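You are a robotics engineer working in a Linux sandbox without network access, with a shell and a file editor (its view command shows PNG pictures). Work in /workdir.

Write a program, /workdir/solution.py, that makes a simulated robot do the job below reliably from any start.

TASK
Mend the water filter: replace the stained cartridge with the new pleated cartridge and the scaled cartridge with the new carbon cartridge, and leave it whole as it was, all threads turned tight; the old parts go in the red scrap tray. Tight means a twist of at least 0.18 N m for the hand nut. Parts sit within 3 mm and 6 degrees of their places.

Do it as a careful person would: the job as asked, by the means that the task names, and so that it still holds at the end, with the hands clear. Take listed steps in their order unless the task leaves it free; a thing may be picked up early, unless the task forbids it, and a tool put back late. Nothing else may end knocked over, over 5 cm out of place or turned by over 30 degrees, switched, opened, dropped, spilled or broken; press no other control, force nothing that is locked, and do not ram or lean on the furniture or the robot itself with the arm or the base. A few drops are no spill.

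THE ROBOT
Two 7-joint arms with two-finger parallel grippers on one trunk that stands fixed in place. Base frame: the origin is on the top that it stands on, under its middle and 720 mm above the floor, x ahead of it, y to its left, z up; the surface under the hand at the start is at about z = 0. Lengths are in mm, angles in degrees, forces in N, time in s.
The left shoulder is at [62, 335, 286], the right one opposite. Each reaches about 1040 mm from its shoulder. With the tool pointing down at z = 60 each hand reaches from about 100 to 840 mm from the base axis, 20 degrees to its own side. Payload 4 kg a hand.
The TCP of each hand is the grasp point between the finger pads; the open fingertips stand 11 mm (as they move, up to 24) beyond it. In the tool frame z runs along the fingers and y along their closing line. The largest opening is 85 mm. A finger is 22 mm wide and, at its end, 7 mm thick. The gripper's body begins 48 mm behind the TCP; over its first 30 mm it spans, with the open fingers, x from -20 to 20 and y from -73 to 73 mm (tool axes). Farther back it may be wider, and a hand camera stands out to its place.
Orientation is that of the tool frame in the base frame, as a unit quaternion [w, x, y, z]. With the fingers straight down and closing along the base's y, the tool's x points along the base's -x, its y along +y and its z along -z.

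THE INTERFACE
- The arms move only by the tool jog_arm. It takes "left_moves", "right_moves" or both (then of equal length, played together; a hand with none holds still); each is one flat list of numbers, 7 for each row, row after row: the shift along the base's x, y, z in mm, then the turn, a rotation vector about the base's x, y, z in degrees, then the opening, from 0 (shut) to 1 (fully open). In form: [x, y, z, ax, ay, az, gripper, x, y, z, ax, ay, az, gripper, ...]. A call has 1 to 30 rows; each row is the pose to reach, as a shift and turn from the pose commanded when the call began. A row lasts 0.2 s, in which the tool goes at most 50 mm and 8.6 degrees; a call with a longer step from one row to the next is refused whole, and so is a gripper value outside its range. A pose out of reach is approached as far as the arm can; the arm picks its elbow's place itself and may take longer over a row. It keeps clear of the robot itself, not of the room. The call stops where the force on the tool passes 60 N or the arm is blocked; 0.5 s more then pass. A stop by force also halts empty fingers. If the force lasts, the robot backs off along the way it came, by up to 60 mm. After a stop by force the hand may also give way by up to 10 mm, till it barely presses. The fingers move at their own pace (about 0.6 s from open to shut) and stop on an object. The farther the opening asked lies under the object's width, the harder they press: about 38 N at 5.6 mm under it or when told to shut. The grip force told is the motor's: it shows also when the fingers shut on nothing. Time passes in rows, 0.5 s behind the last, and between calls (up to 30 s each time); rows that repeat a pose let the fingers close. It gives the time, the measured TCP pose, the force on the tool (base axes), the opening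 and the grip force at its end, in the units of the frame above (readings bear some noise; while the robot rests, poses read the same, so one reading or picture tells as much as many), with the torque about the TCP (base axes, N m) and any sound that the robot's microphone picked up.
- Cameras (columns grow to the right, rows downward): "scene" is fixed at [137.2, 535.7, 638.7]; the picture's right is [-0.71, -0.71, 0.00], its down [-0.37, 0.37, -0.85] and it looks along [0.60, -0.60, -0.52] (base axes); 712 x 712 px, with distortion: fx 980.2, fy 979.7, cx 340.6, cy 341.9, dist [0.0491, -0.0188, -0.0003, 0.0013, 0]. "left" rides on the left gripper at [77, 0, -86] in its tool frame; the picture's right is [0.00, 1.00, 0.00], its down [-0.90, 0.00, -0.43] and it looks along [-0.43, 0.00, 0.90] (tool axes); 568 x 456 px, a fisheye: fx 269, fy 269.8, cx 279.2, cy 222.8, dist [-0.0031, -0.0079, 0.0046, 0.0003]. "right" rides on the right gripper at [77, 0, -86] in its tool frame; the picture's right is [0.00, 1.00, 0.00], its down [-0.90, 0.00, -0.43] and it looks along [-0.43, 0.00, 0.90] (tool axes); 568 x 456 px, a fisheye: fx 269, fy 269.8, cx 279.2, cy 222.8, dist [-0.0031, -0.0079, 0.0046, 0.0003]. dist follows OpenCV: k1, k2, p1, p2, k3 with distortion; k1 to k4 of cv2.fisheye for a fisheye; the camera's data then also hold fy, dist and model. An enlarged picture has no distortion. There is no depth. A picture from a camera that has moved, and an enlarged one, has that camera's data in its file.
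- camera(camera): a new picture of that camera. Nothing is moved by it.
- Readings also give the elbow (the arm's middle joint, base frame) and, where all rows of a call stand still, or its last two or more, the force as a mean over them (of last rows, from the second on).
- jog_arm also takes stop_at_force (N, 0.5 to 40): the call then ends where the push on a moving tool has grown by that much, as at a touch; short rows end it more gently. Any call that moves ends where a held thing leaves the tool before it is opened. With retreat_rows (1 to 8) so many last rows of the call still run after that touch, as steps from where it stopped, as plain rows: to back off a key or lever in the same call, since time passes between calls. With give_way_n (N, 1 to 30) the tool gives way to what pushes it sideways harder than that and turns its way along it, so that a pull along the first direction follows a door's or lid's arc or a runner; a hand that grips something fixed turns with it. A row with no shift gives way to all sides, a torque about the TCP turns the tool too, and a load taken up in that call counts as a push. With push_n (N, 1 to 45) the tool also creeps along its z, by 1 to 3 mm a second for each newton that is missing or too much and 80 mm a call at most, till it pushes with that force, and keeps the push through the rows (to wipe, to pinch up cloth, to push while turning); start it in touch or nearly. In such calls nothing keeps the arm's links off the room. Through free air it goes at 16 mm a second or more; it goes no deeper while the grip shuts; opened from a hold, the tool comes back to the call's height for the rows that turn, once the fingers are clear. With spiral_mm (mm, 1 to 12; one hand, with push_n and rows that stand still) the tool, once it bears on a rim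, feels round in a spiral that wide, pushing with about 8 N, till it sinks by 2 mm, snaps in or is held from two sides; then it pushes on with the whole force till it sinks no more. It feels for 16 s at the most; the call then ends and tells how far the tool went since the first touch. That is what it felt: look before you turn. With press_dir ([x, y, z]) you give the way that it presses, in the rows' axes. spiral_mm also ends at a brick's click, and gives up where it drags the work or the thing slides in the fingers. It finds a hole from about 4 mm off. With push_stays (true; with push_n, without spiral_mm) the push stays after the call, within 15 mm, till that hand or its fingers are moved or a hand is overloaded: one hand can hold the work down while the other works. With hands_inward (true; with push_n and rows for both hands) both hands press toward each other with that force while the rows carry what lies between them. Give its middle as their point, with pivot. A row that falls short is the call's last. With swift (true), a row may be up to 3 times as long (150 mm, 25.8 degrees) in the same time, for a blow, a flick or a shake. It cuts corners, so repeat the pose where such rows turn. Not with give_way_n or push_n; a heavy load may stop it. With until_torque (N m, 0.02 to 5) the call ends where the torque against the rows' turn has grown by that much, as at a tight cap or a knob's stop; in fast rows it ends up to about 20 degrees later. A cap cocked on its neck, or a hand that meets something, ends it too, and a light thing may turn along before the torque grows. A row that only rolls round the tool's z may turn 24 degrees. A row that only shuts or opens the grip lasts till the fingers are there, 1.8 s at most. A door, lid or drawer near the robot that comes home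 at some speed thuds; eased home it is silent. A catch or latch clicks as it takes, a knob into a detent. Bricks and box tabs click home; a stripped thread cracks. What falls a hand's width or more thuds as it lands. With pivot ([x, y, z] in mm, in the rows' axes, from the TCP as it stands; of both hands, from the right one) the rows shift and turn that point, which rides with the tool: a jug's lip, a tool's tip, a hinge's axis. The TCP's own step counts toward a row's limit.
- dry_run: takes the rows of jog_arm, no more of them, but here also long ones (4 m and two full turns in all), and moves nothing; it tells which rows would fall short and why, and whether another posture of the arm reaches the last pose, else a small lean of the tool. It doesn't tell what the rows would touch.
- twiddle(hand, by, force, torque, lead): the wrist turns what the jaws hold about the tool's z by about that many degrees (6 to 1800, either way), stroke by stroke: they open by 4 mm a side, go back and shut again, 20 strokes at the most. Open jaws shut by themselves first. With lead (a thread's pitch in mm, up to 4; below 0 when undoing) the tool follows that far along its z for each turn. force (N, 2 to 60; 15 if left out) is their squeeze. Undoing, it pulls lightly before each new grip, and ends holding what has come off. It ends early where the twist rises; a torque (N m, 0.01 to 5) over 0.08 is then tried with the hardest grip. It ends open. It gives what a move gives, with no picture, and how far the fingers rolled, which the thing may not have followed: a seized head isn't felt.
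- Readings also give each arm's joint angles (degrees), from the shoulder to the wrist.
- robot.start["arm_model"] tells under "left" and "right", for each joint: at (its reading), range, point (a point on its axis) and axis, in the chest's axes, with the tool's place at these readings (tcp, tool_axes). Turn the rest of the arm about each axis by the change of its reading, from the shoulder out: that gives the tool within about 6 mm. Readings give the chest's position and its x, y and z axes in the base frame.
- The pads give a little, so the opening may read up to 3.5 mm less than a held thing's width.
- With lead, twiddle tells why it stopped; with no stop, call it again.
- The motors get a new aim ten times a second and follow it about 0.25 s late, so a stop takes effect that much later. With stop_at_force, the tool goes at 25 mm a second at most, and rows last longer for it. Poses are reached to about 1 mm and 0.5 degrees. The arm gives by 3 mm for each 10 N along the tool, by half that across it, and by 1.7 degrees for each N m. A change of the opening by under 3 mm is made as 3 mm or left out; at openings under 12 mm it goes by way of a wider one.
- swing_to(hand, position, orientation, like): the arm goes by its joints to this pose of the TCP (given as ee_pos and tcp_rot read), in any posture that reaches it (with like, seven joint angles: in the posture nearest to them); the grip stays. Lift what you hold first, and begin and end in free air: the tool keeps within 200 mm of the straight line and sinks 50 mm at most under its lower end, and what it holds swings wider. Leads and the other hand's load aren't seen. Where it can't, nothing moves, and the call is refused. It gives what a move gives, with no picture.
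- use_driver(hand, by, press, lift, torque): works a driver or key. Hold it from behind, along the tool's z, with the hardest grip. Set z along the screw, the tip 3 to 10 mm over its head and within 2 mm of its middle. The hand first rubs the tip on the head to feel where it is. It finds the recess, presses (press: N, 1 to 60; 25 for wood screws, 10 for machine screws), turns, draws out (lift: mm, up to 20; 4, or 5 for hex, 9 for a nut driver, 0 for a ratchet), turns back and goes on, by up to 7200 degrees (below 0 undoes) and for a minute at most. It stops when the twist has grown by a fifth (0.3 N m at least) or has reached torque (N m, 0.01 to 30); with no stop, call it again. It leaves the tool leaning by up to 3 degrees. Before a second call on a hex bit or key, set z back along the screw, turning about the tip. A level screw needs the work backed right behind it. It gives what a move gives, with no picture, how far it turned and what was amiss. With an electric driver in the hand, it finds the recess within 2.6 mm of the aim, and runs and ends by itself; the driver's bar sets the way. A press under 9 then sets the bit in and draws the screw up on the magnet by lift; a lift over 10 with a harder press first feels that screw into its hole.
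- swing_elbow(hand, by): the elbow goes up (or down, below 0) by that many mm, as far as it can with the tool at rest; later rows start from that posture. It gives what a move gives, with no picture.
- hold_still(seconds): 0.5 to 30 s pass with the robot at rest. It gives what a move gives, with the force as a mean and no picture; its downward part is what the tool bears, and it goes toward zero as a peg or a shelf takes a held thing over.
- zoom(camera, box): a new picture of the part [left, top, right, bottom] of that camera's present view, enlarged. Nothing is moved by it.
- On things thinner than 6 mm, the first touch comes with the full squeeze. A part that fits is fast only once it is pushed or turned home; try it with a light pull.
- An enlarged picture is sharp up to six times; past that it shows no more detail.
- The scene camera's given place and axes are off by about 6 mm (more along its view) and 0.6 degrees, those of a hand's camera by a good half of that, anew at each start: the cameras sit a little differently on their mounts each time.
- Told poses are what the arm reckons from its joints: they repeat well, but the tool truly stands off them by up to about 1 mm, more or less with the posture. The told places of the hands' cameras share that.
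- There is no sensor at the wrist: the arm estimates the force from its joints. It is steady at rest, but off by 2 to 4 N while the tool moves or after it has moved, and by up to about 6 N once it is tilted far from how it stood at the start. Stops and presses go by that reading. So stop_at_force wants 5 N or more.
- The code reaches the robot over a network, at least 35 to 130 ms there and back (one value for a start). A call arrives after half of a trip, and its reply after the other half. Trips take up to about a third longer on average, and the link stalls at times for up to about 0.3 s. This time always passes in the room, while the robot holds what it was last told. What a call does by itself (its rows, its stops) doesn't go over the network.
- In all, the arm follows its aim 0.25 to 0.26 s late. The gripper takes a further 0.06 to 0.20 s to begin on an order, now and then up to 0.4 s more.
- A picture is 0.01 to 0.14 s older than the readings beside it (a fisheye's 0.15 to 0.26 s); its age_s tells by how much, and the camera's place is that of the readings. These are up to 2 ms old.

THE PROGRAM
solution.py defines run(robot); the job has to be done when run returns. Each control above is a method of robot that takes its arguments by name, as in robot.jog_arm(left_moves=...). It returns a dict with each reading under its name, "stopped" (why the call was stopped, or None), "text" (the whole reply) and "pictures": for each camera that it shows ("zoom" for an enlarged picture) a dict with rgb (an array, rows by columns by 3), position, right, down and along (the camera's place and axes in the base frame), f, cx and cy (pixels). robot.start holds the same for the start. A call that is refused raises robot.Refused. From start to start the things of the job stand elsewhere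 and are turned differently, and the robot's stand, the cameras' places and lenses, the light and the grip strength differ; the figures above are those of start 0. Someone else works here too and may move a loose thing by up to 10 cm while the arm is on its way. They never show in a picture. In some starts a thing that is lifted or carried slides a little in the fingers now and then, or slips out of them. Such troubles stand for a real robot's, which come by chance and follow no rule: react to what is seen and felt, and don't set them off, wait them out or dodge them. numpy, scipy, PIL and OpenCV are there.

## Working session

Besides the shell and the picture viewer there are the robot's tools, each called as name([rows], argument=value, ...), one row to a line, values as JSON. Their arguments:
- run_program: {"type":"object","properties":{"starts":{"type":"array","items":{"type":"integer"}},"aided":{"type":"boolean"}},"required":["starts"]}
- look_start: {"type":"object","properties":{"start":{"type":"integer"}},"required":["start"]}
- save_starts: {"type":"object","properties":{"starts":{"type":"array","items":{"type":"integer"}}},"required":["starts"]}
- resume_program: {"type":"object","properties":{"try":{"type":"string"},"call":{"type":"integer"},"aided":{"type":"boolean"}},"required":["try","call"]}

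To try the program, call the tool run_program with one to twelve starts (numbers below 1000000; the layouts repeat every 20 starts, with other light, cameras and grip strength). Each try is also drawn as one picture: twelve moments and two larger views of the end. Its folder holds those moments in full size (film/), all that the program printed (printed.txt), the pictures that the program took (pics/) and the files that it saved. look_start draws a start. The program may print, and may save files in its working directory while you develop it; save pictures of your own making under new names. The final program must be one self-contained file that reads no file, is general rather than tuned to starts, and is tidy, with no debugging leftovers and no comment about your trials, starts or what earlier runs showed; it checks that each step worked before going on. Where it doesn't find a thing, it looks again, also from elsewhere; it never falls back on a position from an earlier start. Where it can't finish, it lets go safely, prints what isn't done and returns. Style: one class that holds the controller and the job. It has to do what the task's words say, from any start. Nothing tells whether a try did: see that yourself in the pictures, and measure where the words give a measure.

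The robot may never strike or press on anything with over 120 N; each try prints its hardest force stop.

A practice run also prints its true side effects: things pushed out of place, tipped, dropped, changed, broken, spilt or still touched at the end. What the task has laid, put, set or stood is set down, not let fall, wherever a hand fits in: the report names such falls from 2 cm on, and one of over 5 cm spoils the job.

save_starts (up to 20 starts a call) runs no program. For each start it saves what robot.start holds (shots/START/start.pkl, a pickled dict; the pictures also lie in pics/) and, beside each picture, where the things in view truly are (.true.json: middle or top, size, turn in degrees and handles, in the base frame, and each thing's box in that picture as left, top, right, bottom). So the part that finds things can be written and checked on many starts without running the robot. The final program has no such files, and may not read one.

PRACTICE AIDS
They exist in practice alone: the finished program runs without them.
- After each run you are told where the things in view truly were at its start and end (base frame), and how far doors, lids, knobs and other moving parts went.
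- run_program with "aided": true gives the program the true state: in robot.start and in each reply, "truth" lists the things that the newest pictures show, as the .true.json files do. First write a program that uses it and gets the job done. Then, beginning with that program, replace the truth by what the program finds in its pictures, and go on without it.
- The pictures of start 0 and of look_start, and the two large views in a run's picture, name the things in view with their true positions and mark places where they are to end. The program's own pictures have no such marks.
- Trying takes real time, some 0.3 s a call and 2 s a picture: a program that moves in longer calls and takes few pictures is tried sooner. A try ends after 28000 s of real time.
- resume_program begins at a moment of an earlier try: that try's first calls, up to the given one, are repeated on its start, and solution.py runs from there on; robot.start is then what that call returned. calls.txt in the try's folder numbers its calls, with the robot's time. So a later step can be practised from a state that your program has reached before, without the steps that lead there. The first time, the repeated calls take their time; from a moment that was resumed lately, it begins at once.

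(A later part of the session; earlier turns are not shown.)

run_program(starts=[0,1,2,3,4,5,6,8,9,10,12,17], aided=true)

```text
start 0: the program ran to its end; ended at 1016 s after 432 calls; force stops 0; side effects: none; picture: runs/016_start0/film.png
truly, at the start (base frame, mm): new pleated cartridge middle [500.0, 25.0, 32.0], turned -177.0 degrees; new carbon cartridge middle [431.0, 6.0, 32.0], turned 45.0 degrees; filter bowl middle [640.0, 15.0, 85.0], turned -180.0 degrees; sealing collar middle [640.0, 15.0, 142.0], turned 180.0 degrees; hand nut middle [640.0, 15.0, 160.0], turned -180.0 degrees; stained cartridge middle [640.0, 15.0, 62.0], turned -180.0 degrees; scaled cartridge middle [640.0, 15.0, 109.0], turned -180.0 degrees; red scrap tray top [830.0, 15.0, 12.0], turned -180.0 degrees
truly, at the end (base frame, mm): new pleated cartridge middle [642.0, 16.0, 62.0], turned -173.0 degrees; new carbon cartridge middle [641.0, 15.0, 109.0], turned 84.0 degrees; filter bowl middle [642.0, 16.0, 84.0], turned 177.0 degrees; sealing collar middle [642.0, 15.0, 142.0], turned -118.0 degrees; hand nut middle [641.0, 16.0, 159.0], turned 7.0 degrees; stained cartridge middle [813.0, 9.0, 36.0], turned -144.0 degrees; scaled cartridge middle [868.0, 9.0, 36.0], turned 157.0 degrees; red scrap tray top [830.0, 15.0, 12.0], turned 180.0 degrees; water filter foot middle [641.0, 16.0, 90.0], turned 177.0 degrees; blue work board middle [640.0, -35.0, 4.0], turned 180.0 degrees; red scrap tray middle [830.0, 15.0, 23.0], turned 180.0 degrees; water filter leaflet middle [655.0, -328.0, 133.0], turned 180.0 degrees
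lens [-1.11  3.54  5.89 -0.15 -0.02 -0.31] [640.72  15.43]
hand nut: the arm fell short
hand nut: the arm fell short
sealing collar: the fingers did not close on the sealing collar
sealing collar: the sealing collar has been moved
twist 0.13
twist 0.22
twist 0.26
twist 0.19
twist 0.42
calls 432 clock 1015.7 real 1562

start 1: the program ran to its end; ended at 666 s after 306 calls; force stops 0; side effects: wf collar is still touched; picture: runs/016_start1/film.png
truly, at the start (base frame, mm): new pleated cartridge middle [502.0, -4.0, 32.0], turned -5.0 degrees; new carbon cartridge middle [402.0, -26.0, 32.0], turned -124.0 degrees; filter bowl middle [640.0, 15.0, 85.0], turned -180.0 degrees; sealing collar middle [640.0, 15.0, 142.0], turned 180.0 degrees; hand nut middle [640.0, 15.0, 160.0], turned -180.0 degrees; stained cartridge middle [640.0, 15.0, 62.0], turned -180.0 degrees; scaled cartridge middle [640.0, 15.0, 109.0], turned 180.0 degrees; red scrap tray top [830.0, 15.0, 12.0], turned -180.0 degrees
truly, at the end (base frame, mm): new pleated cartridge middle [640.0, 14.0, 62.0], turned -14.0 degrees; new carbon cartridge middle [641.0, 15.0, 109.0], turned -92.0 degrees; filter bowl middle [642.0, 18.0, 121.0], turned -174.0 degrees; sealing collar middle [640.0, 16.0, 184.0], turned -165.0 degrees; hand nut middle [436.0, 66.0, 18.0], turned 66.0 degrees; stained cartridge middle [811.0, 11.0, 35.0], turned -144.0 degrees; scaled cartridge middle [867.0, 10.0, 35.0], turned 157.0 degrees; red scrap tray top [830.0, 15.0, 12.0], turned 180.0 degrees; water filter foot middle [640.0, 15.0, 90.0], turned -180.0 degrees; blue work board middle [640.0, -35.0, 4.0], turned -180.0 degrees; red scrap tray middle [830.0, 15.0, 23.0], turned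 180.0 degrees; water filter leaflet middle [645.0, -331.0, 133.0], turned -179.0 degrees
lens [ 0.03  0.46  5.68 -0.28 -0.01 -0.08] [639.94  14.36]
EXC 304 RuntimeError('the sealing collar does not go on the rod')
calls 306 clock 665.9 real 1015

start 2: the program ran to its end; ended at 1134 s after 439 calls; force stops 0; side effects: none; picture: runs/016_start2/film.png
truly, at the start (base frame, mm): new pleated cartridge middle [401.0, -42.0, 32.0], turned 95.0 degrees; new carbon cartridge middle [337.0, -24.0, 32.0], turned -149.0 degrees; filter bowl middle [640.0, 15.0, 85.0], turned -180.0 degrees; sealing collar middle [640.0, 15.0, 142.0], turned 180.0 degrees; hand nut middle [640.0, 15.0, 160.0], turned -180.0 degrees; stained cartridge middle [640.0, 15.0, 62.0], turned -180.0 degrees; scaled cartridge middle [640.0, 15.0, 109.0], turned 180.0 degrees; red scrap tray top [830.0, 15.0, 12.0], turned -180.0 degrees; water filter leaflet middle [640.0, -327.0, 133.0], turned 180.0 degrees; water filter foot middle [640.0, 15.0, 90.0], turned -180.0 degrees; blue work board middle [640.0, -35.0, 4.0], turned -180.0 degrees
truly, at the end (base frame, mm): new pleated cartridge middle [638.0, 13.0, 62.0], turned 166.0 degrees; new carbon cartridge middle [639.0, 13.0, 109.0], turned -107.0 degrees; filter bowl middle [639.0, 14.0, 84.0], turned 162.0 degrees; sealing collar middle [640.0, 14.0, 142.0], turned -46.0 degrees; hand nut middle [639.0, 13.0, 160.0], turned 8.0 degrees; stained cartridge middle [806.0, 15.0, 36.0], turned -144.0 degrees; scaled cartridge middle [863.0, 14.0, 36.0], turned 158.0 degrees; red scrap tray top [830.0, 15.0, 12.0], turned 180.0 degrees; water filter foot middle [639.0, 13.0, 90.0], turned 173.0 degrees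; blue work board middle [640.0, -35.0, 4.0], turned 180.0 degrees; red scrap tray middle [830.0, 15.0, 23.0], turned 180.0 degrees; water filter leaflet middle [640.0, -327.0, 133.0], turned 180.0 degrees
lens [-1.55  2.73 -1.05 -0.12  0.11  0.22] [639.11  15.36]
twist 0.05
twist 0.11
twist 0.07
twist 0.09
twist 0.18
twist 0.21
twist 0.21
twist 0.22
twist 0.30
calls 439 clock 1133.5 real 1907

start 3: the program ran to its end; ended at 150 s after 52 calls; force stops 0; side effects: none; picture: runs/016_start3/film.png
truly, at the start (base frame, mm): new pleated cartridge middle [356.0, -196.0, 32.0], turned 39.0 degrees; new carbon cartridge middle [280.0, -130.0, 32.0], turned 63.0 degrees; filter bowl middle [285.0, 40.0, 85.0], turned -90.0 degrees; sealing collar middle [285.0, 40.0, 142.0], turned -90.0 degrees; hand nut middle [285.0, 40.0, 160.0], turned -90.0 degrees; stained cartridge middle [285.0, 40.0, 62.0], turned -90.0 degrees; scaled cartridge middle [285.0, 40.0, 109.0], turned -90.0 degrees; red scrap tray top [285.0, 230.0, 12.0], turned -90.0 degrees; water filter leaflet middle [635.0, 56.0, 133.0], turned -90.0 degrees; red scrap tray middle [285.0, 230.0, 23.0], turned -90.0 degrees; blue work board middle [335.0, 40.0, 4.0], turned -90.0 degrees; water filter foot middle [285.0, 40.0, 90.0], turned -90.0 degrees
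truly, at the end (base frame, mm): new pleated cartridge middle [356.0, -196.0, 32.0], turned 39.0 degrees; new carbon cartridge middle [280.0, -130.0, 32.0], turned 63.0 degrees; filter bowl middle [285.0, 40.0, 85.0], turned -90.0 degrees; sealing collar middle [284.0, 40.0, 143.0], turned -85.0 degrees; hand nut middle [285.0, 40.0, 163.0], turned 36.0 degrees; stained cartridge middle [285.0, 40.0, 62.0], turned -90.0 degrees; scaled cartridge middle [285.0, 40.0, 109.0], turned -90.0 degrees; red scrap tray top [285.0, 230.0, 12.0], turned -90.0 degrees; water filter foot middle [285.0, 40.0, 90.0], turned -90.0 degrees; blue work board middle [335.0, 40.0, 4.0], turned -90.0 degrees; red scrap tray middle [285.0, 230.0, 23.0], turned -90.0 degrees; water filter leaflet middle [635.0, 56.0, 133.0], turned -90.0 degrees
lens [ 1.97 -2.44 -2.71  0.24  0.02  0.55] [283.69  40.55]
hand nut: the arm fell short
hand nut: the arm fell short
hand nut: the arm fell short
hand nut: the arm fell short
hand nut: the arm fell short
EXC 50 RuntimeError('the hand nut could not be brought to the board')
calls 52 clock 149.3 real 233

start 4: the program ran to its end; ended at 1036 s after 454 calls; force stops 0; side effects: none; picture: runs/016_start4/film.png
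truly, at the start (base frame, mm): new pleated cartridge middle [354.0, -46.0, 32.0], turned 103.0 degrees; new carbon cartridge middle [420.0, 25.0, 32.0], turned 177.0 degrees; filter bowl middle [640.0, 15.0, 85.0], turned 180.0 degrees; sealing collar middle [640.0, 15.0, 142.0], turned 180.0 degrees; hand nut middle [640.0, 15.0, 160.0], turned -180.0 degrees; stained cartridge middle [640.0, 15.0, 62.0], turned -180.0 degrees; scaled cartridge middle [640.0, 15.0, 109.0], turned -180.0 degrees; red scrap tray top [830.0, 15.0, 12.0], turned -180.0 degrees
truly, at the end (base frame, mm): new pleated cartridge middle [642.0, 14.0, 62.0], turned 171.0 degrees; new carbon cartridge middle [641.0, 14.0, 109.0], turned 161.0 degrees; filter bowl middle [641.0, 14.0, 84.0], turned 176.0 degrees; sealing collar middle [642.0, 14.0, 142.0], turned -169.0 degrees; hand nut middle [641.0, 14.0, 160.0], turned 14.0 degrees; stained cartridge middle [799.0, 11.0, 36.0], turned -145.0 degrees; scaled cartridge middle [855.0, 10.0, 36.0], turned 155.0 degrees; red scrap tray top [830.0, 15.0, 12.0], turned 180.0 degrees; water filter foot middle [641.0, 14.0, 90.0], turned 177.0 degrees; blue work board middle [640.0, -35.0, 4.0], turned 180.0 degrees; red scrap tray middle [830.0, 15.0, 23.0], turned 180.0 degrees; water filter leaflet middle [640.0, -327.0, 133.0], turned 180.0 degrees
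lens [ 2.16 -1.73 -9.72 -0.55 -0.81 -0.07] [640.56  14.71]
twist 0.15
twist 0.12
twist 0.13
twist 0.19
twist 0.18
twist 0.24
twist 0.22
twist 0.22
twist 0.23
twist 0.16
EXC 452 RuntimeError('the hand nut does not get tight')
calls 454 clock 1035.3 real 1646

start 5: the program ran to its end; ended at 143 s after 46 calls; force stops 0; side effects: none; picture: runs/016_start5/film.png
truly, at the start (base frame, mm): new pleated cartridge middle [293.0, -90.0, 32.0], turned -37.0 degrees; new carbon cartridge middle [276.0, -264.0, 32.0], turned -117.0 degrees; filter bowl middle [285.0, 40.0, 85.0], turned -90.0 degrees; sealing collar middle [285.0, 40.0, 142.0], turned -90.0 degrees; hand nut middle [285.0, 40.0, 160.0], turned -90.0 degrees; stained cartridge middle [285.0, 40.0, 62.0], turned -90.0 degrees; scaled cartridge middle [285.0, 40.0, 109.0], turned -90.0 degrees; red scrap tray top [285.0, 230.0, 12.0], turned -90.0 degrees; red scrap tray middle [285.0, 230.0, 23.0], turned -90.0 degrees; water filter foot middle [285.0, 40.0, 90.0], turned -90.0 degrees; blue work board middle [335.0, 40.0, 4.0], turned -90.0 degrees; water filter leaflet middle [635.0, 60.0, 133.0], turned -89.0 degrees
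truly, at the end (base frame, mm): new pleated cartridge middle [293.0, -90.0, 32.0], turned -37.0 degrees; new carbon cartridge middle [276.0, -264.0, 32.0], turned -117.0 degrees; filter bowl middle [285.0, 40.0, 85.0], turned -90.0 degrees; sealing collar middle [285.0, 40.0, 143.0], turned -90.0 degrees; hand nut middle [285.0, 40.0, 163.0], turned 41.0 degrees; stained cartridge middle [285.0, 40.0, 62.0], turned -90.0 degrees; scaled cartridge middle [285.0, 40.0, 109.0], turned -90.0 degrees; red scrap tray top [285.0, 230.0, 12.0], turned -90.0 degrees; water filter foot middle [285.0, 40.0, 90.0], turned -90.0 degrees; blue work board middle [335.0, 40.0, 4.0], turned -90.0 degrees; red scrap tray middle [285.0, 230.0, 23.0], turned -90.0 degrees; water filter leaflet middle [635.0, 60.0, 133.0], turned -89.0 degrees
lens [ 3.32 -0.41  1.18  0.29 -0.14  0.07] [285.54  38.85]
hand nut: the arm fell short
hand nut: the arm fell short
hand nut: the arm fell short
hand nut: the arm fell short
hand nut: the arm fell short
EXC 44 RuntimeError('the hand nut could not be brought to the board')
calls 46 clock 143.2 real 227

start 6: the program ran to its end; ended at 537 s after 216 calls; force stops 0; side effects: none; picture: runs/016_start6/film.png
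truly, at the start (base frame, mm): new pleated cartridge middle [500.0, 25.0, 32.0], turned -177.0 degrees; new carbon cartridge middle [403.0, -20.0, 32.0], turned 164.0 degrees; filter bowl middle [640.0, 15.0, 85.0], turned -180.0 degrees; sealing collar middle [640.0, 15.0, 142.0], turned 180.0 degrees; hand nut middle [640.0, 15.0, 160.0], turned -180.0 degrees; stained cartridge middle [640.0, 15.0, 62.0], turned -180.0 degrees; scaled cartridge middle [640.0, 15.0, 109.0], turned -180.0 degrees; red scrap tray top [830.0, 15.0, 12.0], turned -180.0 degrees; water filter foot middle [640.0, 15.0, 90.0], turned -180.0 degrees
truly, at the end (base frame, mm): new pleated cartridge middle [641.0, 14.0, 62.0], turned 175.0 degrees; new carbon cartridge middle [466.0, 3.0, 32.0], turned -162.0 degrees; filter bowl middle [556.0, -130.0, 62.0], turned 166.0 degrees; sealing collar middle [405.0, -129.0, 15.0], turned -180.0 degrees; hand nut middle [421.0, 81.0, 18.0], turned 75.0 degrees; stained cartridge middle [807.0, 13.0, 35.0], turned -144.0 degrees; scaled cartridge middle [863.0, 13.0, 35.0], turned 158.0 degrees; red scrap tray top [830.0, 15.0, 12.0], turned 180.0 degrees; water filter foot middle [640.0, 15.0, 90.0], turned -180.0 degrees; blue work board middle [640.0, -35.0, 4.0], turned -180.0 degrees; red scrap tray middle [830.0, 15.0, 23.0], turned 180.0 degrees; water filter leaflet middle [640.0, -327.0, 133.0], turned 180.0 degrees
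lens [-1.23  0.56 -1.39 -0.22  0.01 -0.1 ] [640.09  15.18]
new carbon cartridge: the new carbon cartridge has left the fingers
EXC 214 RuntimeError('lost')
calls 216 clock 536.9 real 881

start 8: the program ran to its end; ended at 993 s after 418 calls; force stops 0; side effects: none; picture: runs/016_start8/film.png
truly, at the start (base frame, mm): new pleated cartridge middle [499.0, 9.0, 32.0], turned 162.0 degrees; new carbon cartridge middle [419.0, -33.0, 32.0], turned 22.0 degrees; filter bowl middle [640.0, 15.0, 85.0], turned -180.0 degrees; sealing collar middle [640.0, 15.0, 142.0], turned 180.0 degrees; hand nut middle [640.0, 15.0, 160.0], turned -180.0 degrees; stained cartridge middle [640.0, 15.0, 62.0], turned -180.0 degrees; scaled cartridge middle [640.0, 15.0, 109.0], turned 180.0 degrees; red scrap tray top [830.0, 15.0, 12.0], turned -180.0 degrees; water filter leaflet middle [640.0, -327.0, 133.0], turned 180.0 degrees; blue work board middle [640.0, -35.0, 4.0], turned -180.0 degrees; water filter foot middle [640.0, 15.0, 90.0], turned -180.0 degrees
truly, at the end (base frame, mm): new pleated cartridge middle [641.0, 15.0, 62.0], turned 154.0 degrees; new carbon cartridge middle [641.0, 16.0, 109.0], turned 52.0 degrees; filter bowl middle [641.0, 15.0, 84.0], turned 176.0 degrees; sealing collar middle [641.0, 16.0, 142.0], turned 173.0 degrees; hand nut middle [641.0, 15.0, 160.0], turned -25.0 degrees; stained cartridge middle [803.0, 16.0, 36.0], turned -144.0 degrees; scaled cartridge middle [858.0, 16.0, 36.0], turned 157.0 degrees; red scrap tray top [830.0, 15.0, 12.0], turned 180.0 degrees; water filter foot middle [641.0, 15.0, 90.0], turned 179.0 degrees; blue work board middle [640.0, -35.0, 4.0], turned 180.0 degrees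; red scrap tray middle [830.0, 15.0, 23.0], turned 180.0 degrees; water filter leaflet middle [640.0, -327.0, 133.0], turned 180.0 degrees
lens [ 0.04  1.41 -6.42 -0.02  0.07 -0.11] [641.02  14.83]
twist -0.05
twist 0.05
twist 0.06
twist 0.11
twist 0.15
twist 0.25
twist 0.38
calls 418 clock 993.3 real 1586

start 9: the program ran to its end; ended at 150 s after 49 calls; force stops 0; side effects: none; picture: runs/016_start9/film.png
truly, at the start (base frame, mm): new pleated cartridge middle [309.0, -113.0, 32.0], turned -47.0 degrees; new carbon cartridge middle [298.0, -216.0, 32.0], turned 161.0 degrees; filter bowl middle [285.0, 40.0, 85.0], turned -90.0 degrees; sealing collar middle [285.0, 40.0, 142.0], turned -90.0 degrees; hand nut middle [285.0, 40.0, 160.0], turned -90.0 degrees; stained cartridge middle [285.0, 40.0, 62.0], turned -90.0 degrees; scaled cartridge middle [285.0, 40.0, 109.0], turned -90.0 degrees; red scrap tray top [285.0, 230.0, 12.0], turned -90.0 degrees; red scrap tray middle [285.0, 230.0, 23.0], turned -90.0 degrees; water filter leaflet middle [627.0, 40.0, 133.0], turned -90.0 degrees; water filter foot middle [285.0, 40.0, 90.0], turned -90.0 degrees; blue work board middle [335.0, 40.0, 4.0], turned -90.0 degrees
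truly, at the end (base frame, mm): new pleated cartridge middle [309.0, -113.0, 32.0], turned -47.0 degrees; new carbon cartridge middle [298.0, -216.0, 32.0], turned 161.0 degrees; filter bowl middle [285.0, 40.0, 85.0], turned -90.0 degrees; sealing collar middle [285.0, 40.0, 143.0], turned -90.0 degrees; hand nut middle [285.0, 40.0, 163.0], turned 40.0 degrees; stained cartridge middle [285.0, 40.0, 62.0], turned -90.0 degrees; scaled cartridge middle [285.0, 40.0, 109.0], turned -90.0 degrees; red scrap tray top [285.0, 230.0, 12.0], turned -90.0 degrees; water filter foot middle [285.0, 40.0, 90.0], turned -90.0 degrees; blue work board middle [335.0, 40.0, 4.0], turned -90.0 degrees; red scrap tray middle [285.0, 230.0, 23.0], turned -90.0 degrees; water filter leaflet middle [627.0, 40.0, 133.0], turned -90.0 degrees
lens [-3.21  1.02 -2.9  -0.51 -0.18 -0.24] [285.08  40.05]
hand nut: the arm fell short
hand nut: the arm fell short
hand nut: the arm fell short
hand nut: the arm fell short
hand nut: the arm fell short
EXC 47 RuntimeError('the hand nut could not be brought to the board')
calls 49 clock 149.6 real 230

start 10: the program ran to its end; ended at 150 s after 52 calls; force stops 0; side effects: none; picture: runs/016_start10/film.png
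truly, at the start (base frame, mm): new pleated cartridge middle [271.0, -235.0, 32.0], turned 83.0 degrees; new carbon cartridge middle [354.0, -183.0, 32.0], turned 105.0 degrees; filter bowl middle [285.0, 40.0, 85.0], turned -90.0 degrees; sealing collar middle [285.0, 40.0, 142.0], turned -90.0 degrees; hand nut middle [285.0, 40.0, 160.0], turned -90.0 degrees; stained cartridge middle [285.0, 40.0, 62.0], turned -90.0 degrees; scaled cartridge middle [285.0, 40.0, 109.0], turned -90.0 degrees; red scrap tray top [285.0, 230.0, 12.0], turned -90.0 degrees; water filter foot middle [285.0, 40.0, 90.0], turned -90.0 degrees; red scrap tray middle [285.0, 230.0, 23.0], turned -90.0 degrees; blue work board middle [335.0, 40.0, 4.0], turned -90.0 degrees; water filter leaflet middle [627.0, 40.0, 133.0], turned -90.0 degrees
truly, at the end (base frame, mm): new pleated cartridge middle [271.0, -235.0, 32.0], turned 83.0 degrees; new carbon cartridge middle [354.0, -183.0, 32.0], turned 105.0 degrees; filter bowl middle [286.0, 40.0, 85.0], turned -90.0 degrees; sealing collar middle [286.0, 40.0, 143.0], turned -86.0 degrees; hand nut middle [285.0, 40.0, 163.0], turned 41.0 degrees; stained cartridge middle [285.0, 40.0, 62.0], turned -90.0 degrees; scaled cartridge middle [285.0, 40.0, 109.0], turned -90.0 degrees; red scrap tray top [285.0, 230.0, 12.0], turned -90.0 degrees; water filter foot middle [285.0, 40.0, 90.0], turned -90.0 degrees; blue work board middle [335.0, 40.0, 4.0], turned -90.0 degrees; red scrap tray middle [285.0, 230.0, 23.0], turned -90.0 degrees; water filter leaflet middle [627.0, 40.0, 133.0], turned -90.0 degrees
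lens [ 2.56  1.55 -7.04  0.21 -0.35  0.15] [284.21  40.71]
hand nut: the arm fell short
hand nut: the arm fell short
hand nut: the arm fell short
hand nut: the arm fell short
hand nut: the arm fell short
EXC 50 RuntimeError('the hand nut could not be brought to the board')
calls 52 clock 150.0 real 208

start 12: the program ran to its end; ended at 143 s after 49 calls; force stops 0; side effects: none; picture: runs/016_start12/film.png
truly, at the start (base frame, mm): new pleated cartridge middle [324.0, -47.0, 32.0], turned -64.0 degrees; new carbon cartridge middle [418.0, -4.0, 32.0], turned -147.0 degrees; filter bowl middle [540.0, 15.0, 85.0], turned -180.0 degrees; sealing collar middle [540.0, 15.0, 142.0], turned 180.0 degrees; hand nut middle [540.0, 15.0, 160.0], turned -180.0 degrees; stained cartridge middle [540.0, 15.0, 62.0], turned -180.0 degrees; scaled cartridge middle [540.0, 15.0, 109.0], turned 180.0 degrees; red scrap tray top [730.0, 15.0, 12.0], turned -180.0 degrees; water filter leaflet middle [547.0, -333.0, 133.0], turned 179.0 degrees
truly, at the end (base frame, mm): new pleated cartridge middle [324.0, -47.0, 32.0], turned -64.0 degrees; new carbon cartridge middle [418.0, -4.0, 32.0], turned -147.0 degrees; filter bowl middle [540.0, 15.0, 85.0], turned -180.0 degrees; sealing collar middle [540.0, 15.0, 143.0], turned -180.0 degrees; hand nut middle [540.0, 15.0, 162.0], turned -131.0 degrees; stained cartridge middle [540.0, 15.0, 62.0], turned -180.0 degrees; scaled cartridge middle [540.0, 15.0, 109.0], turned -180.0 degrees; red scrap tray top [730.0, 15.0, 12.0], turned -180.0 degrees; water filter foot middle [540.0, 15.0, 90.0], turned -180.0 degrees; blue work board middle [540.0, -35.0, 4.0], turned -180.0 degrees; red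 scrap tray middle [730.0, 15.0, 23.0], turned -180.0 degrees; water filter leaflet middle [547.0, -333.0, 133.0], turned 179.0 degrees
lens [-0.23 -0.1   0.79 -0.21  0.26  0.12] [540.03  14.56]
hand nut: the arm fell short
hand nut: the arm fell short
hand nut: the arm fell short
hand nut: the arm fell short
hand nut: the arm fell short
EXC 47 RuntimeError('the hand nut could not be brought to the board')
calls 49 clock 142.4 real 205

start 17: the program ran to its end; ended at 148 s after 52 calls; force stops 0; side effects: none; picture: runs/016_start17/film.png
truly, at the start (base frame, mm): new pleated cartridge middle [282.0, -253.0, 32.0], turned 152.0 degrees; new carbon cartridge middle [275.0, -96.0, 32.0], turned -121.0 degrees; filter bowl middle [285.0, 40.0, 85.0], turned -90.0 degrees; sealing collar middle [285.0, 40.0, 142.0], turned -90.0 degrees; hand nut middle [285.0, 40.0, 160.0], turned -90.0 degrees; stained cartridge middle [285.0, 40.0, 62.0], turned -90.0 degrees; scaled cartridge middle [285.0, 40.0, 109.0], turned -90.0 degrees; red scrap tray top [285.0, 230.0, 12.0], turned -90.0 degrees; water filter leaflet middle [636.0, 158.0, 133.0], turned -89.0 degrees; red scrap tray middle [285.0, 230.0, 23.0], turned -90.0 degrees; water filter foot middle [285.0, 40.0, 90.0], turned -90.0 degrees; blue work board middle [335.0, 40.0, 4.0], turned -90.0 degrees
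truly, at the end (base frame, mm): new pleated cartridge middle [282.0, -253.0, 32.0], turned 152.0 degrees; new carbon cartridge middle [275.0, -96.0, 32.0], turned -121.0 degrees; filter bowl middle [285.0, 40.0, 85.0], turned -91.0 degrees; sealing collar middle [285.0, 40.0, 143.0], turned -91.0 degrees; hand nut middle [285.0, 40.0, 163.0], turned 41.0 degrees; stained cartridge middle [285.0, 40.0, 62.0], turned -91.0 degrees; scaled cartridge middle [285.0, 40.0, 109.0], turned -91.0 degrees; red scrap tray top [285.0, 230.0, 12.0], turned -90.0 degrees; water filter foot middle [285.0, 40.0, 90.0], turned -91.0 degrees; blue work board middle [335.0, 40.0, 4.0], turned -90.0 degrees; red scrap tray middle [285.0, 230.0, 23.0], turned -90.0 degrees; water filter leaflet middle [636.0, 158.0, 133.0], turned -89.0 degrees
lens [ 0.41  0.89  1.81 -0.32 -0.03  0.01] [284.28  40.64]
hand nut: the arm fell short
hand nut: the arm fell short
hand nut: the arm fell short
hand nut: the arm fell short
hand nut: the arm fell short
EXC 50 RuntimeError('the hand nut could not be brought to the board')
calls 52 clock 147.5 real 215
```

```bash
cd /workdir; ls runs | tail -14 | tr '\n' ' '; echo; grep -v "MEASURE" runs/016_start5/log.txt | sed -n 17,34p | cut -c1-330
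```

```text
015_start8 015_start9 016_start0 016_start1 016_start10 016_start12 016_start17 016_start2 016_start3 016_start4 016_start5 016_start6 016_start8 016_start9 
18 ROD [286.9   41.84] T[285.0, 40.0] z[8.0, 172.0] tilt0 yaw-90.0
18 LENS [ 3.32 -0.41  1.18  0.29 -0.14  0.07] [285.54  38.85]
18 ===== hand nut board
19    jog_arm  t43/34 [287.6  41.5 215.3] h-52 t-0.2 F [0.3, 1.3, -0.3] Mz 0.13 op 51.2 J [ 51  14   0 107   0  59   0]   
20    jog_arm  t45/35 [287.1  41.  290.5] h-52 t-0.1 F [0.1, 0.5, -0.6] Mz 0.06 op 51.2 J [51  9 -1 98  0 73  0]   
21    swing_to  t47/37 [276.2 108.7 290. ] h-82 t0.2 F [-1.3, 0.6, -1.7] Mz -0.03 op 51.2 J [ 44   2  -1 107   0  72  37]   
22    jog_arm {'stop_at_force': 8.0} t51/40 [276.1 107.8 211.4] h-82 t0.0 F [-1.6, 1.8, 0.9] Mz -0.02 op 51.2 J [ 44   7  -2 117   0  56  37]   
23 ROD [285.51  38.94] T[285.0, 40.0] z[8.0, 172.0] tilt0 yaw-90.0
24    jog_arm  t53/42 [285.3  38.6 197. ] h-82 t0.0 F [0.4, 0.1, 0.0] Mz -0.06 op 51.2 J [ 49  15  -4 109   1  56  29]   
25    jog_arm  t54/43 [285.3  38.9 197.3] h-82 t0.2 F [0.6, 0.1, 0.1] Mz -0.06 op 51.2 J [ 49  15  -4 109   1  56  29]   
26    jog_arm {'stop_at_force': 8.0} t56/44 [286.   39.2 166.6] h-82 t0.0 F [-0.6, -0.8, 0.2] Mz 0.13 op 51.2 J [ 49  18  -4 112   2  50  29]   
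27    jog_arm  t57/45 [285.1  38.8 166.9] h-82 t0.0 F [-0.2, -0.1, 0.5] Mz 0.06 op 51.2 J [ 49  18  -4 112   2  50  28]   
28    jog_arm  t58/45 [285.5  39.  166.8] h-82 t0.0 F [-1.1, -0.3, -0.9] Mz 0.09 op 51.2 J [ 49  18  -4 112   2  50  28]   
29    jog_arm  t59/50 [285.6  39.  167. ] h-82 t0.0 F [-1.1, -0.3, -0.7] Mz 0.04 op 35.6 J [ 49  18  -4 112   2  50  28]   
30    jog_arm {'push_n': 15} t63/62 [285.8  38.9 166.5] h-32 t0.3 F [-2.5, 4.0, 15.1] Mz 0.27 op 35.2 J [ 57  18   6 113  -2  50 -17]   
31    jog_arm  t64/65 [285.8  39.  166.5] h-32 t0.3 F [-0.4, 1.2, -0.8] Mz 0.26 op 52.0 J [ 57  17   6 113  -2  50 -17]   
32    jog_arm  t66/66 [285.5  39.  160.1] h-82 t0.0 F [-1.0, -0.2, -0.6] Mz 0.15 op 52.0 J [ 47  19  -6 113   3  49  27]   
33    jog_arm  t67/67 [285.4  39.  167.1] h-82 t0.0 F [-1.6, 0.1, -1.6] Mz 0.01 op 52.0 J [ 47  18  -6 112   2  50  27]   
```

```bash
cd /workdir; echo START6; grep -v "MEASURE" runs/016_start6/log.txt | tail -32 | head -14 | cut -c1-330; echo START1;  awk '/===== filter bowl rod/,0' runs/016_start1/log.txt | head -42 | cut -c1-260
```

```text
START6
  File "solution.py", line 640, in put
    self.thread_on(part, hold.head)
    ~~~~~~~~~~~~~~^^^^^^^^^^^^^^^^^
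  File "solution.py", line 667, in thread_on
    self.move([*(self.rod - aside * unit(head)), over + 12], head, part.tilt, step=25)
    ~~~~~~~~~^^^^^^^^^^^^^^^^^^^^^^^^^^^^^^^^^^^^^^^^^^^^^^^^^^^^^^^^^^^^^^^^^^^^^^^^^
  File "solution.py", line 155, in move
    stopped = self.follow(path, **options)
  File "solution.py", line 139, in follow
    raise LookupError(f"the {self.held.name} has left the fingers")
LookupError: the new carbon cartridge has left the fingers

During handling of the above exception, another exception occurred:

START1
241 ===== filter bowl rod
242    jog_arm  t577/890 [640.1  13.3 211.9] h-88 t40.0 F [0.6, -0.6, 0.0] Mz 0.37 op 72.9 J [ 13  45   4  69 -47  65  98]   
243    jog_arm  t578/891 [639.8  13.8 290.1] h-88 t40.1 F [2.0, 1.4, -1.0] Mz 0.28 op 72.9 J [ 14  41   6  62 -45  74  91]   
244    swing_to  t587/899 [ 572.3 -145.3  289.5] h2 t39.8 F [0.6, 2.3, -0.4] Mz 0.24 op 72.9 J [ 58  40   2  64  38  59 -74]   
245    jog_arm {'stop_at_force': 8.0} t594/905 [ 571.9 -144.5  157.3] h2 t40.0 F [0.3, 1.0, 0.8] Mz 0.4 op 72.9 J [ 60  47   6  76  45  44 -89]   
246 MEASURE [ 28.  116.3] guess [ 571.9 -144.9] xy [ 572.06 -144.9 ] r 26.45 sup 0.85 sc 0.79
246 PART filter bowl board base 8.0 hand [ 571.9 -144.5  157.3] T[571.0, -144.0] z[8.0, 117.0] tilt0 yaw165.0
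247    jog_arm  t594/906 [ 572.  -145.3  142.4] h2 t39.8 F [-0.5, 1.4, 0.6] Mz 0.26 op 72.9 J [ 61  48   6  76  45  43 -90]   
248    jog_arm  t595/907 [ 571.6 -144.3  142.4] h2 t40.2 F [-0.1, 0.2, 0.5] Mz 0.32 op 72.9 J [ 61  48   6  77  46  43 -91]   
249    jog_arm  t596/908 [ 572.3 -145.4  141.5] h2 t39.8 F [0.5, 0.9, 0.7] Mz 0.27 op 72.9 J [ 60  48   6  76  46  42 -90]   
250    jog_arm  t597/909 [ 572.3 -144.8  142.3] h2 t40.1 F [0.3, 1.0, -0.4] Mz 0.19 op 72.9 J [ 61  48   7  77  46  42 -91]   
251    jog_arm {'stop_at_force': 8.0} t600/911 [ 571.4 -144.3   94.1] h2 t40.2 F [1.0, 1.1, 0.4] Mz 0.36 op 72.9 J [ 62  53   9  78  47  38 -96]   
252    jog_arm  t601/912 [ 572.3 -145.4   96. ] h2 t39.8 F [-0.1, 2.1, -0.2] Mz 0.1 op 72.9 J [ 62  52   9  78  47  38 -95]   
253    jog_arm  t602/913 [ 571.8 -144.7   94.8] h2 t40.1 F [1.1, 2.6, 1.3] Mz 0.01 op 72.9 J [ 62  52   9  79  48  38 -96]   
254    jog_arm  t603/914 [ 572.5 -145.5   94.9] h2 t40.2 F [-0.2, 2.8, 0.7] Mz 0.04 op 72.9 J [ 62  53   9  78  48  38 -95]   
255    jog_arm  t604/915 [ 571.7 -144.9   95.1] h2 t39.8 F [-0.1, 1.7, 0.6] Mz 0.16 op 72.9 J [ 62  52   9  78  47  38 -95]   
256    jog_arm  t606/917 [ 571.8 -144.9   95.2] h2 t39.8 F [-0.5, 1.4, 0.7] Mz 0.16 op 56.1 J [ 62  52   9  78  47  38 -95]   
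257 MEASURE [ 28.  116.5] guess [ 571.8 -144.9] xy [ 571.91 -147.73] r 27.59 sup 0.46 sc 0.40
257 PART filter bowl hand base 8.2 hand [ 571.8 -144.9   95.2] T[571.0, -145.0] z[8.0, 117.0] tilt0 yaw165.0
258    jog_arm  t608/922 [ 571.5 -144.2  274.5] h2 t39.8 F [0.0, 1.1, -0.6] Mz 0.4 op 56.1 J [ 59  40   2  66  39  58 -76]   T[571.0, -144.0] z[187.0, 296.0] tilt0 yaw165.0
259 MEASURE [ 28.  295.8] guess [ 571.5 -144.2] xy [ 568.14 -145.43] r 28.40 sup 0.49 sc 0.31
259 PART filter bowl hand base 187.5 hand [ 571.5 -144.2  274.5] T[571.0, -144.0] z[187.0, 297.0] tilt0 yaw165.0
260    jog_arm  t610/926 [573.1  -7.2 271.4] h16 t39.9 F [1.0, -1.2, -1.2] Mz 0.47 op 56.1 J [ 55  31   7  83  41  55 -87]   T[572.0, -8.0] z[185.0, 294.0] tilt0 yaw179.0
261 MEASURE [55.2 27. ] guess [641.3  12.5] xy [640.81  14.16] r 55.37 sup 0.89 sc 0.85
261 MEASURE [  4.  170.8] guess [640.8  14.2] xy [641.29  14.26] r 3.98 sup 0.93 sc 0.74
261 ROD [641.29  14.26] T[640.0, 15.0] z[8.0, 172.0] tilt0 yaw-180.0
262 MEASURE [ 28.  292.7] guess [573.1  -7.2] xy [576.77  -5.08] r 27.67 sup 0.43 sc 0.41
262 PART filter bowl hand base 184.4 hand [573.1  -7.2 271.4] T[572.0, -8.0] z[185.0, 294.0] tilt0 yaw179.0
263    jog_arm  t612/929 [637.9  11.4 263.6] h16 t40.2 F [-0.5, 1.1, 1.0] Mz 0.12 op 56.1 J [ 48  36   7  77  39  52 -80]   T[637.0, 11.0] z[176.0, 286.0] tilt0 yaw179.0
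264    jog_arm  t612/930 [637.1  12.  264.5] h16 t40.1 F [-0.5, 0.6, 0.4] Mz 0.2 op 56.1 J [ 48  35   7  77  39  52 -80]   T[636.0, 12.0] z[177.0, 287.0] tilt0 yaw179.0
265    jog_arm  t614/932 [637.2  12.4 263.8] h16 t40.0 F [0.1, -0.4, -0.3] Mz 0.43 op 56.1 J [ 48  36   7  77  39  53 -80]   T[636.0, 12.0] z[177.0, 286.0] tilt0 yaw179.0
266    jog_arm  t614/933 [638.5  12.  263.6] h16 t39.7 F [-0.3, 0.8, -1.0] Mz 0.29 op 56.1 J [ 48  36   7  77  39  52 -80]   T[638.0, 11.0] z[177.0, 286.0] tilt0 yaw179.0
267 MEASURE [ 28.  284.9] guess [638.5  12. ] xy [635.75   9.97] r 28.31 sup 0.47 sc 0.35
267 PART filter bowl hand base 176.6 hand [638.5  12.  263.6] T[638.0, 12.0] z[177.0, 286.0] tilt0 yaw179.0
268    jog_arm {'stop_at_force': 8.0} t617/938 [637.   12.  251.4] h16 t39.7 F [0.6, 2.4, 1.3] Mz 0.33 op 56.1 J [ 48  36   7  78  39  51 -81]   T[636.0, 12.0] z[164.0, 274.0] tilt0 yaw179.0
269    jog_arm {'stop_at_force': 8.0} t620/942 [637.9  12.4 218.8] h17 t40.0 F [0.3, 1.9, 0.9] Mz 0.24 op 56.1 J [ 50  38   9  81  41  47 -85] stopped in row 5 (left hand): the force on the tool changed by as much as was asked; the commanded p  T[637.0, 12.0] 
270    jog_arm  t620/943 [637.4  12.2 221.3] h17 t39.7 F [1.0, 0.5, -1.7] Mz 0.22 op 56.1 J [ 49  38   8  81  40  47 -84]   T[637.0, 12.0] z[134.0, 244.0] tilt0 yaw179.0
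271    jog_arm {'stop_at_force': 8.0} t622/946 [638.1  12.6 218.8] h17 t40.0 F [0.3, 1.0, 0.5] Mz 0.27 op 56.1 J [ 49  38   9  81  41  47 -85] stopped in row 2 (left hand): the force on the tool changed by as much as was asked; the commanded p  T[638.0, 12.0] 
272    jog_arm {'stop_at_force': 8.0} t623/950 [637.6  11.8 218.8] h17 t39.9 F [0.6, 0.6, 1.3] Mz 0.3 op 56.1 J [ 50  39   9  80  40  48 -85] stopped in row 5 (left hand): the force on the tool changed by as much as was asked; the commanded p  T[637.0, 12.0] z
273    jog_arm  t624/952 [637.3  11.9 221.6] h17 t39.7 F [1.1, 1.3, -2.2] Mz 0.19 op 56.1 J [ 49  38   9  80  40  48 -84]   T[637.0, 12.0] z[134.0, 244.0] tilt0 yaw179.0
274    jog_arm {'stop_at_force': 8.0} t626/955 [637.7  11.8 218.8] h16 t40.1 F [-0.3, 0.5, 1.1] Mz 0.25 op 56.1 J [ 50  38   9  81  41  46 -85] stopped in row 5 (left hand): the force on the tool changed by as much as was asked; the commanded p  T[637.0, 11.0]
275 MEASURE [ 28.  240.1] guess [637.7  11.8] xy [634.9    9.71] r 28.11 sup 0.51 sc 0.33
```

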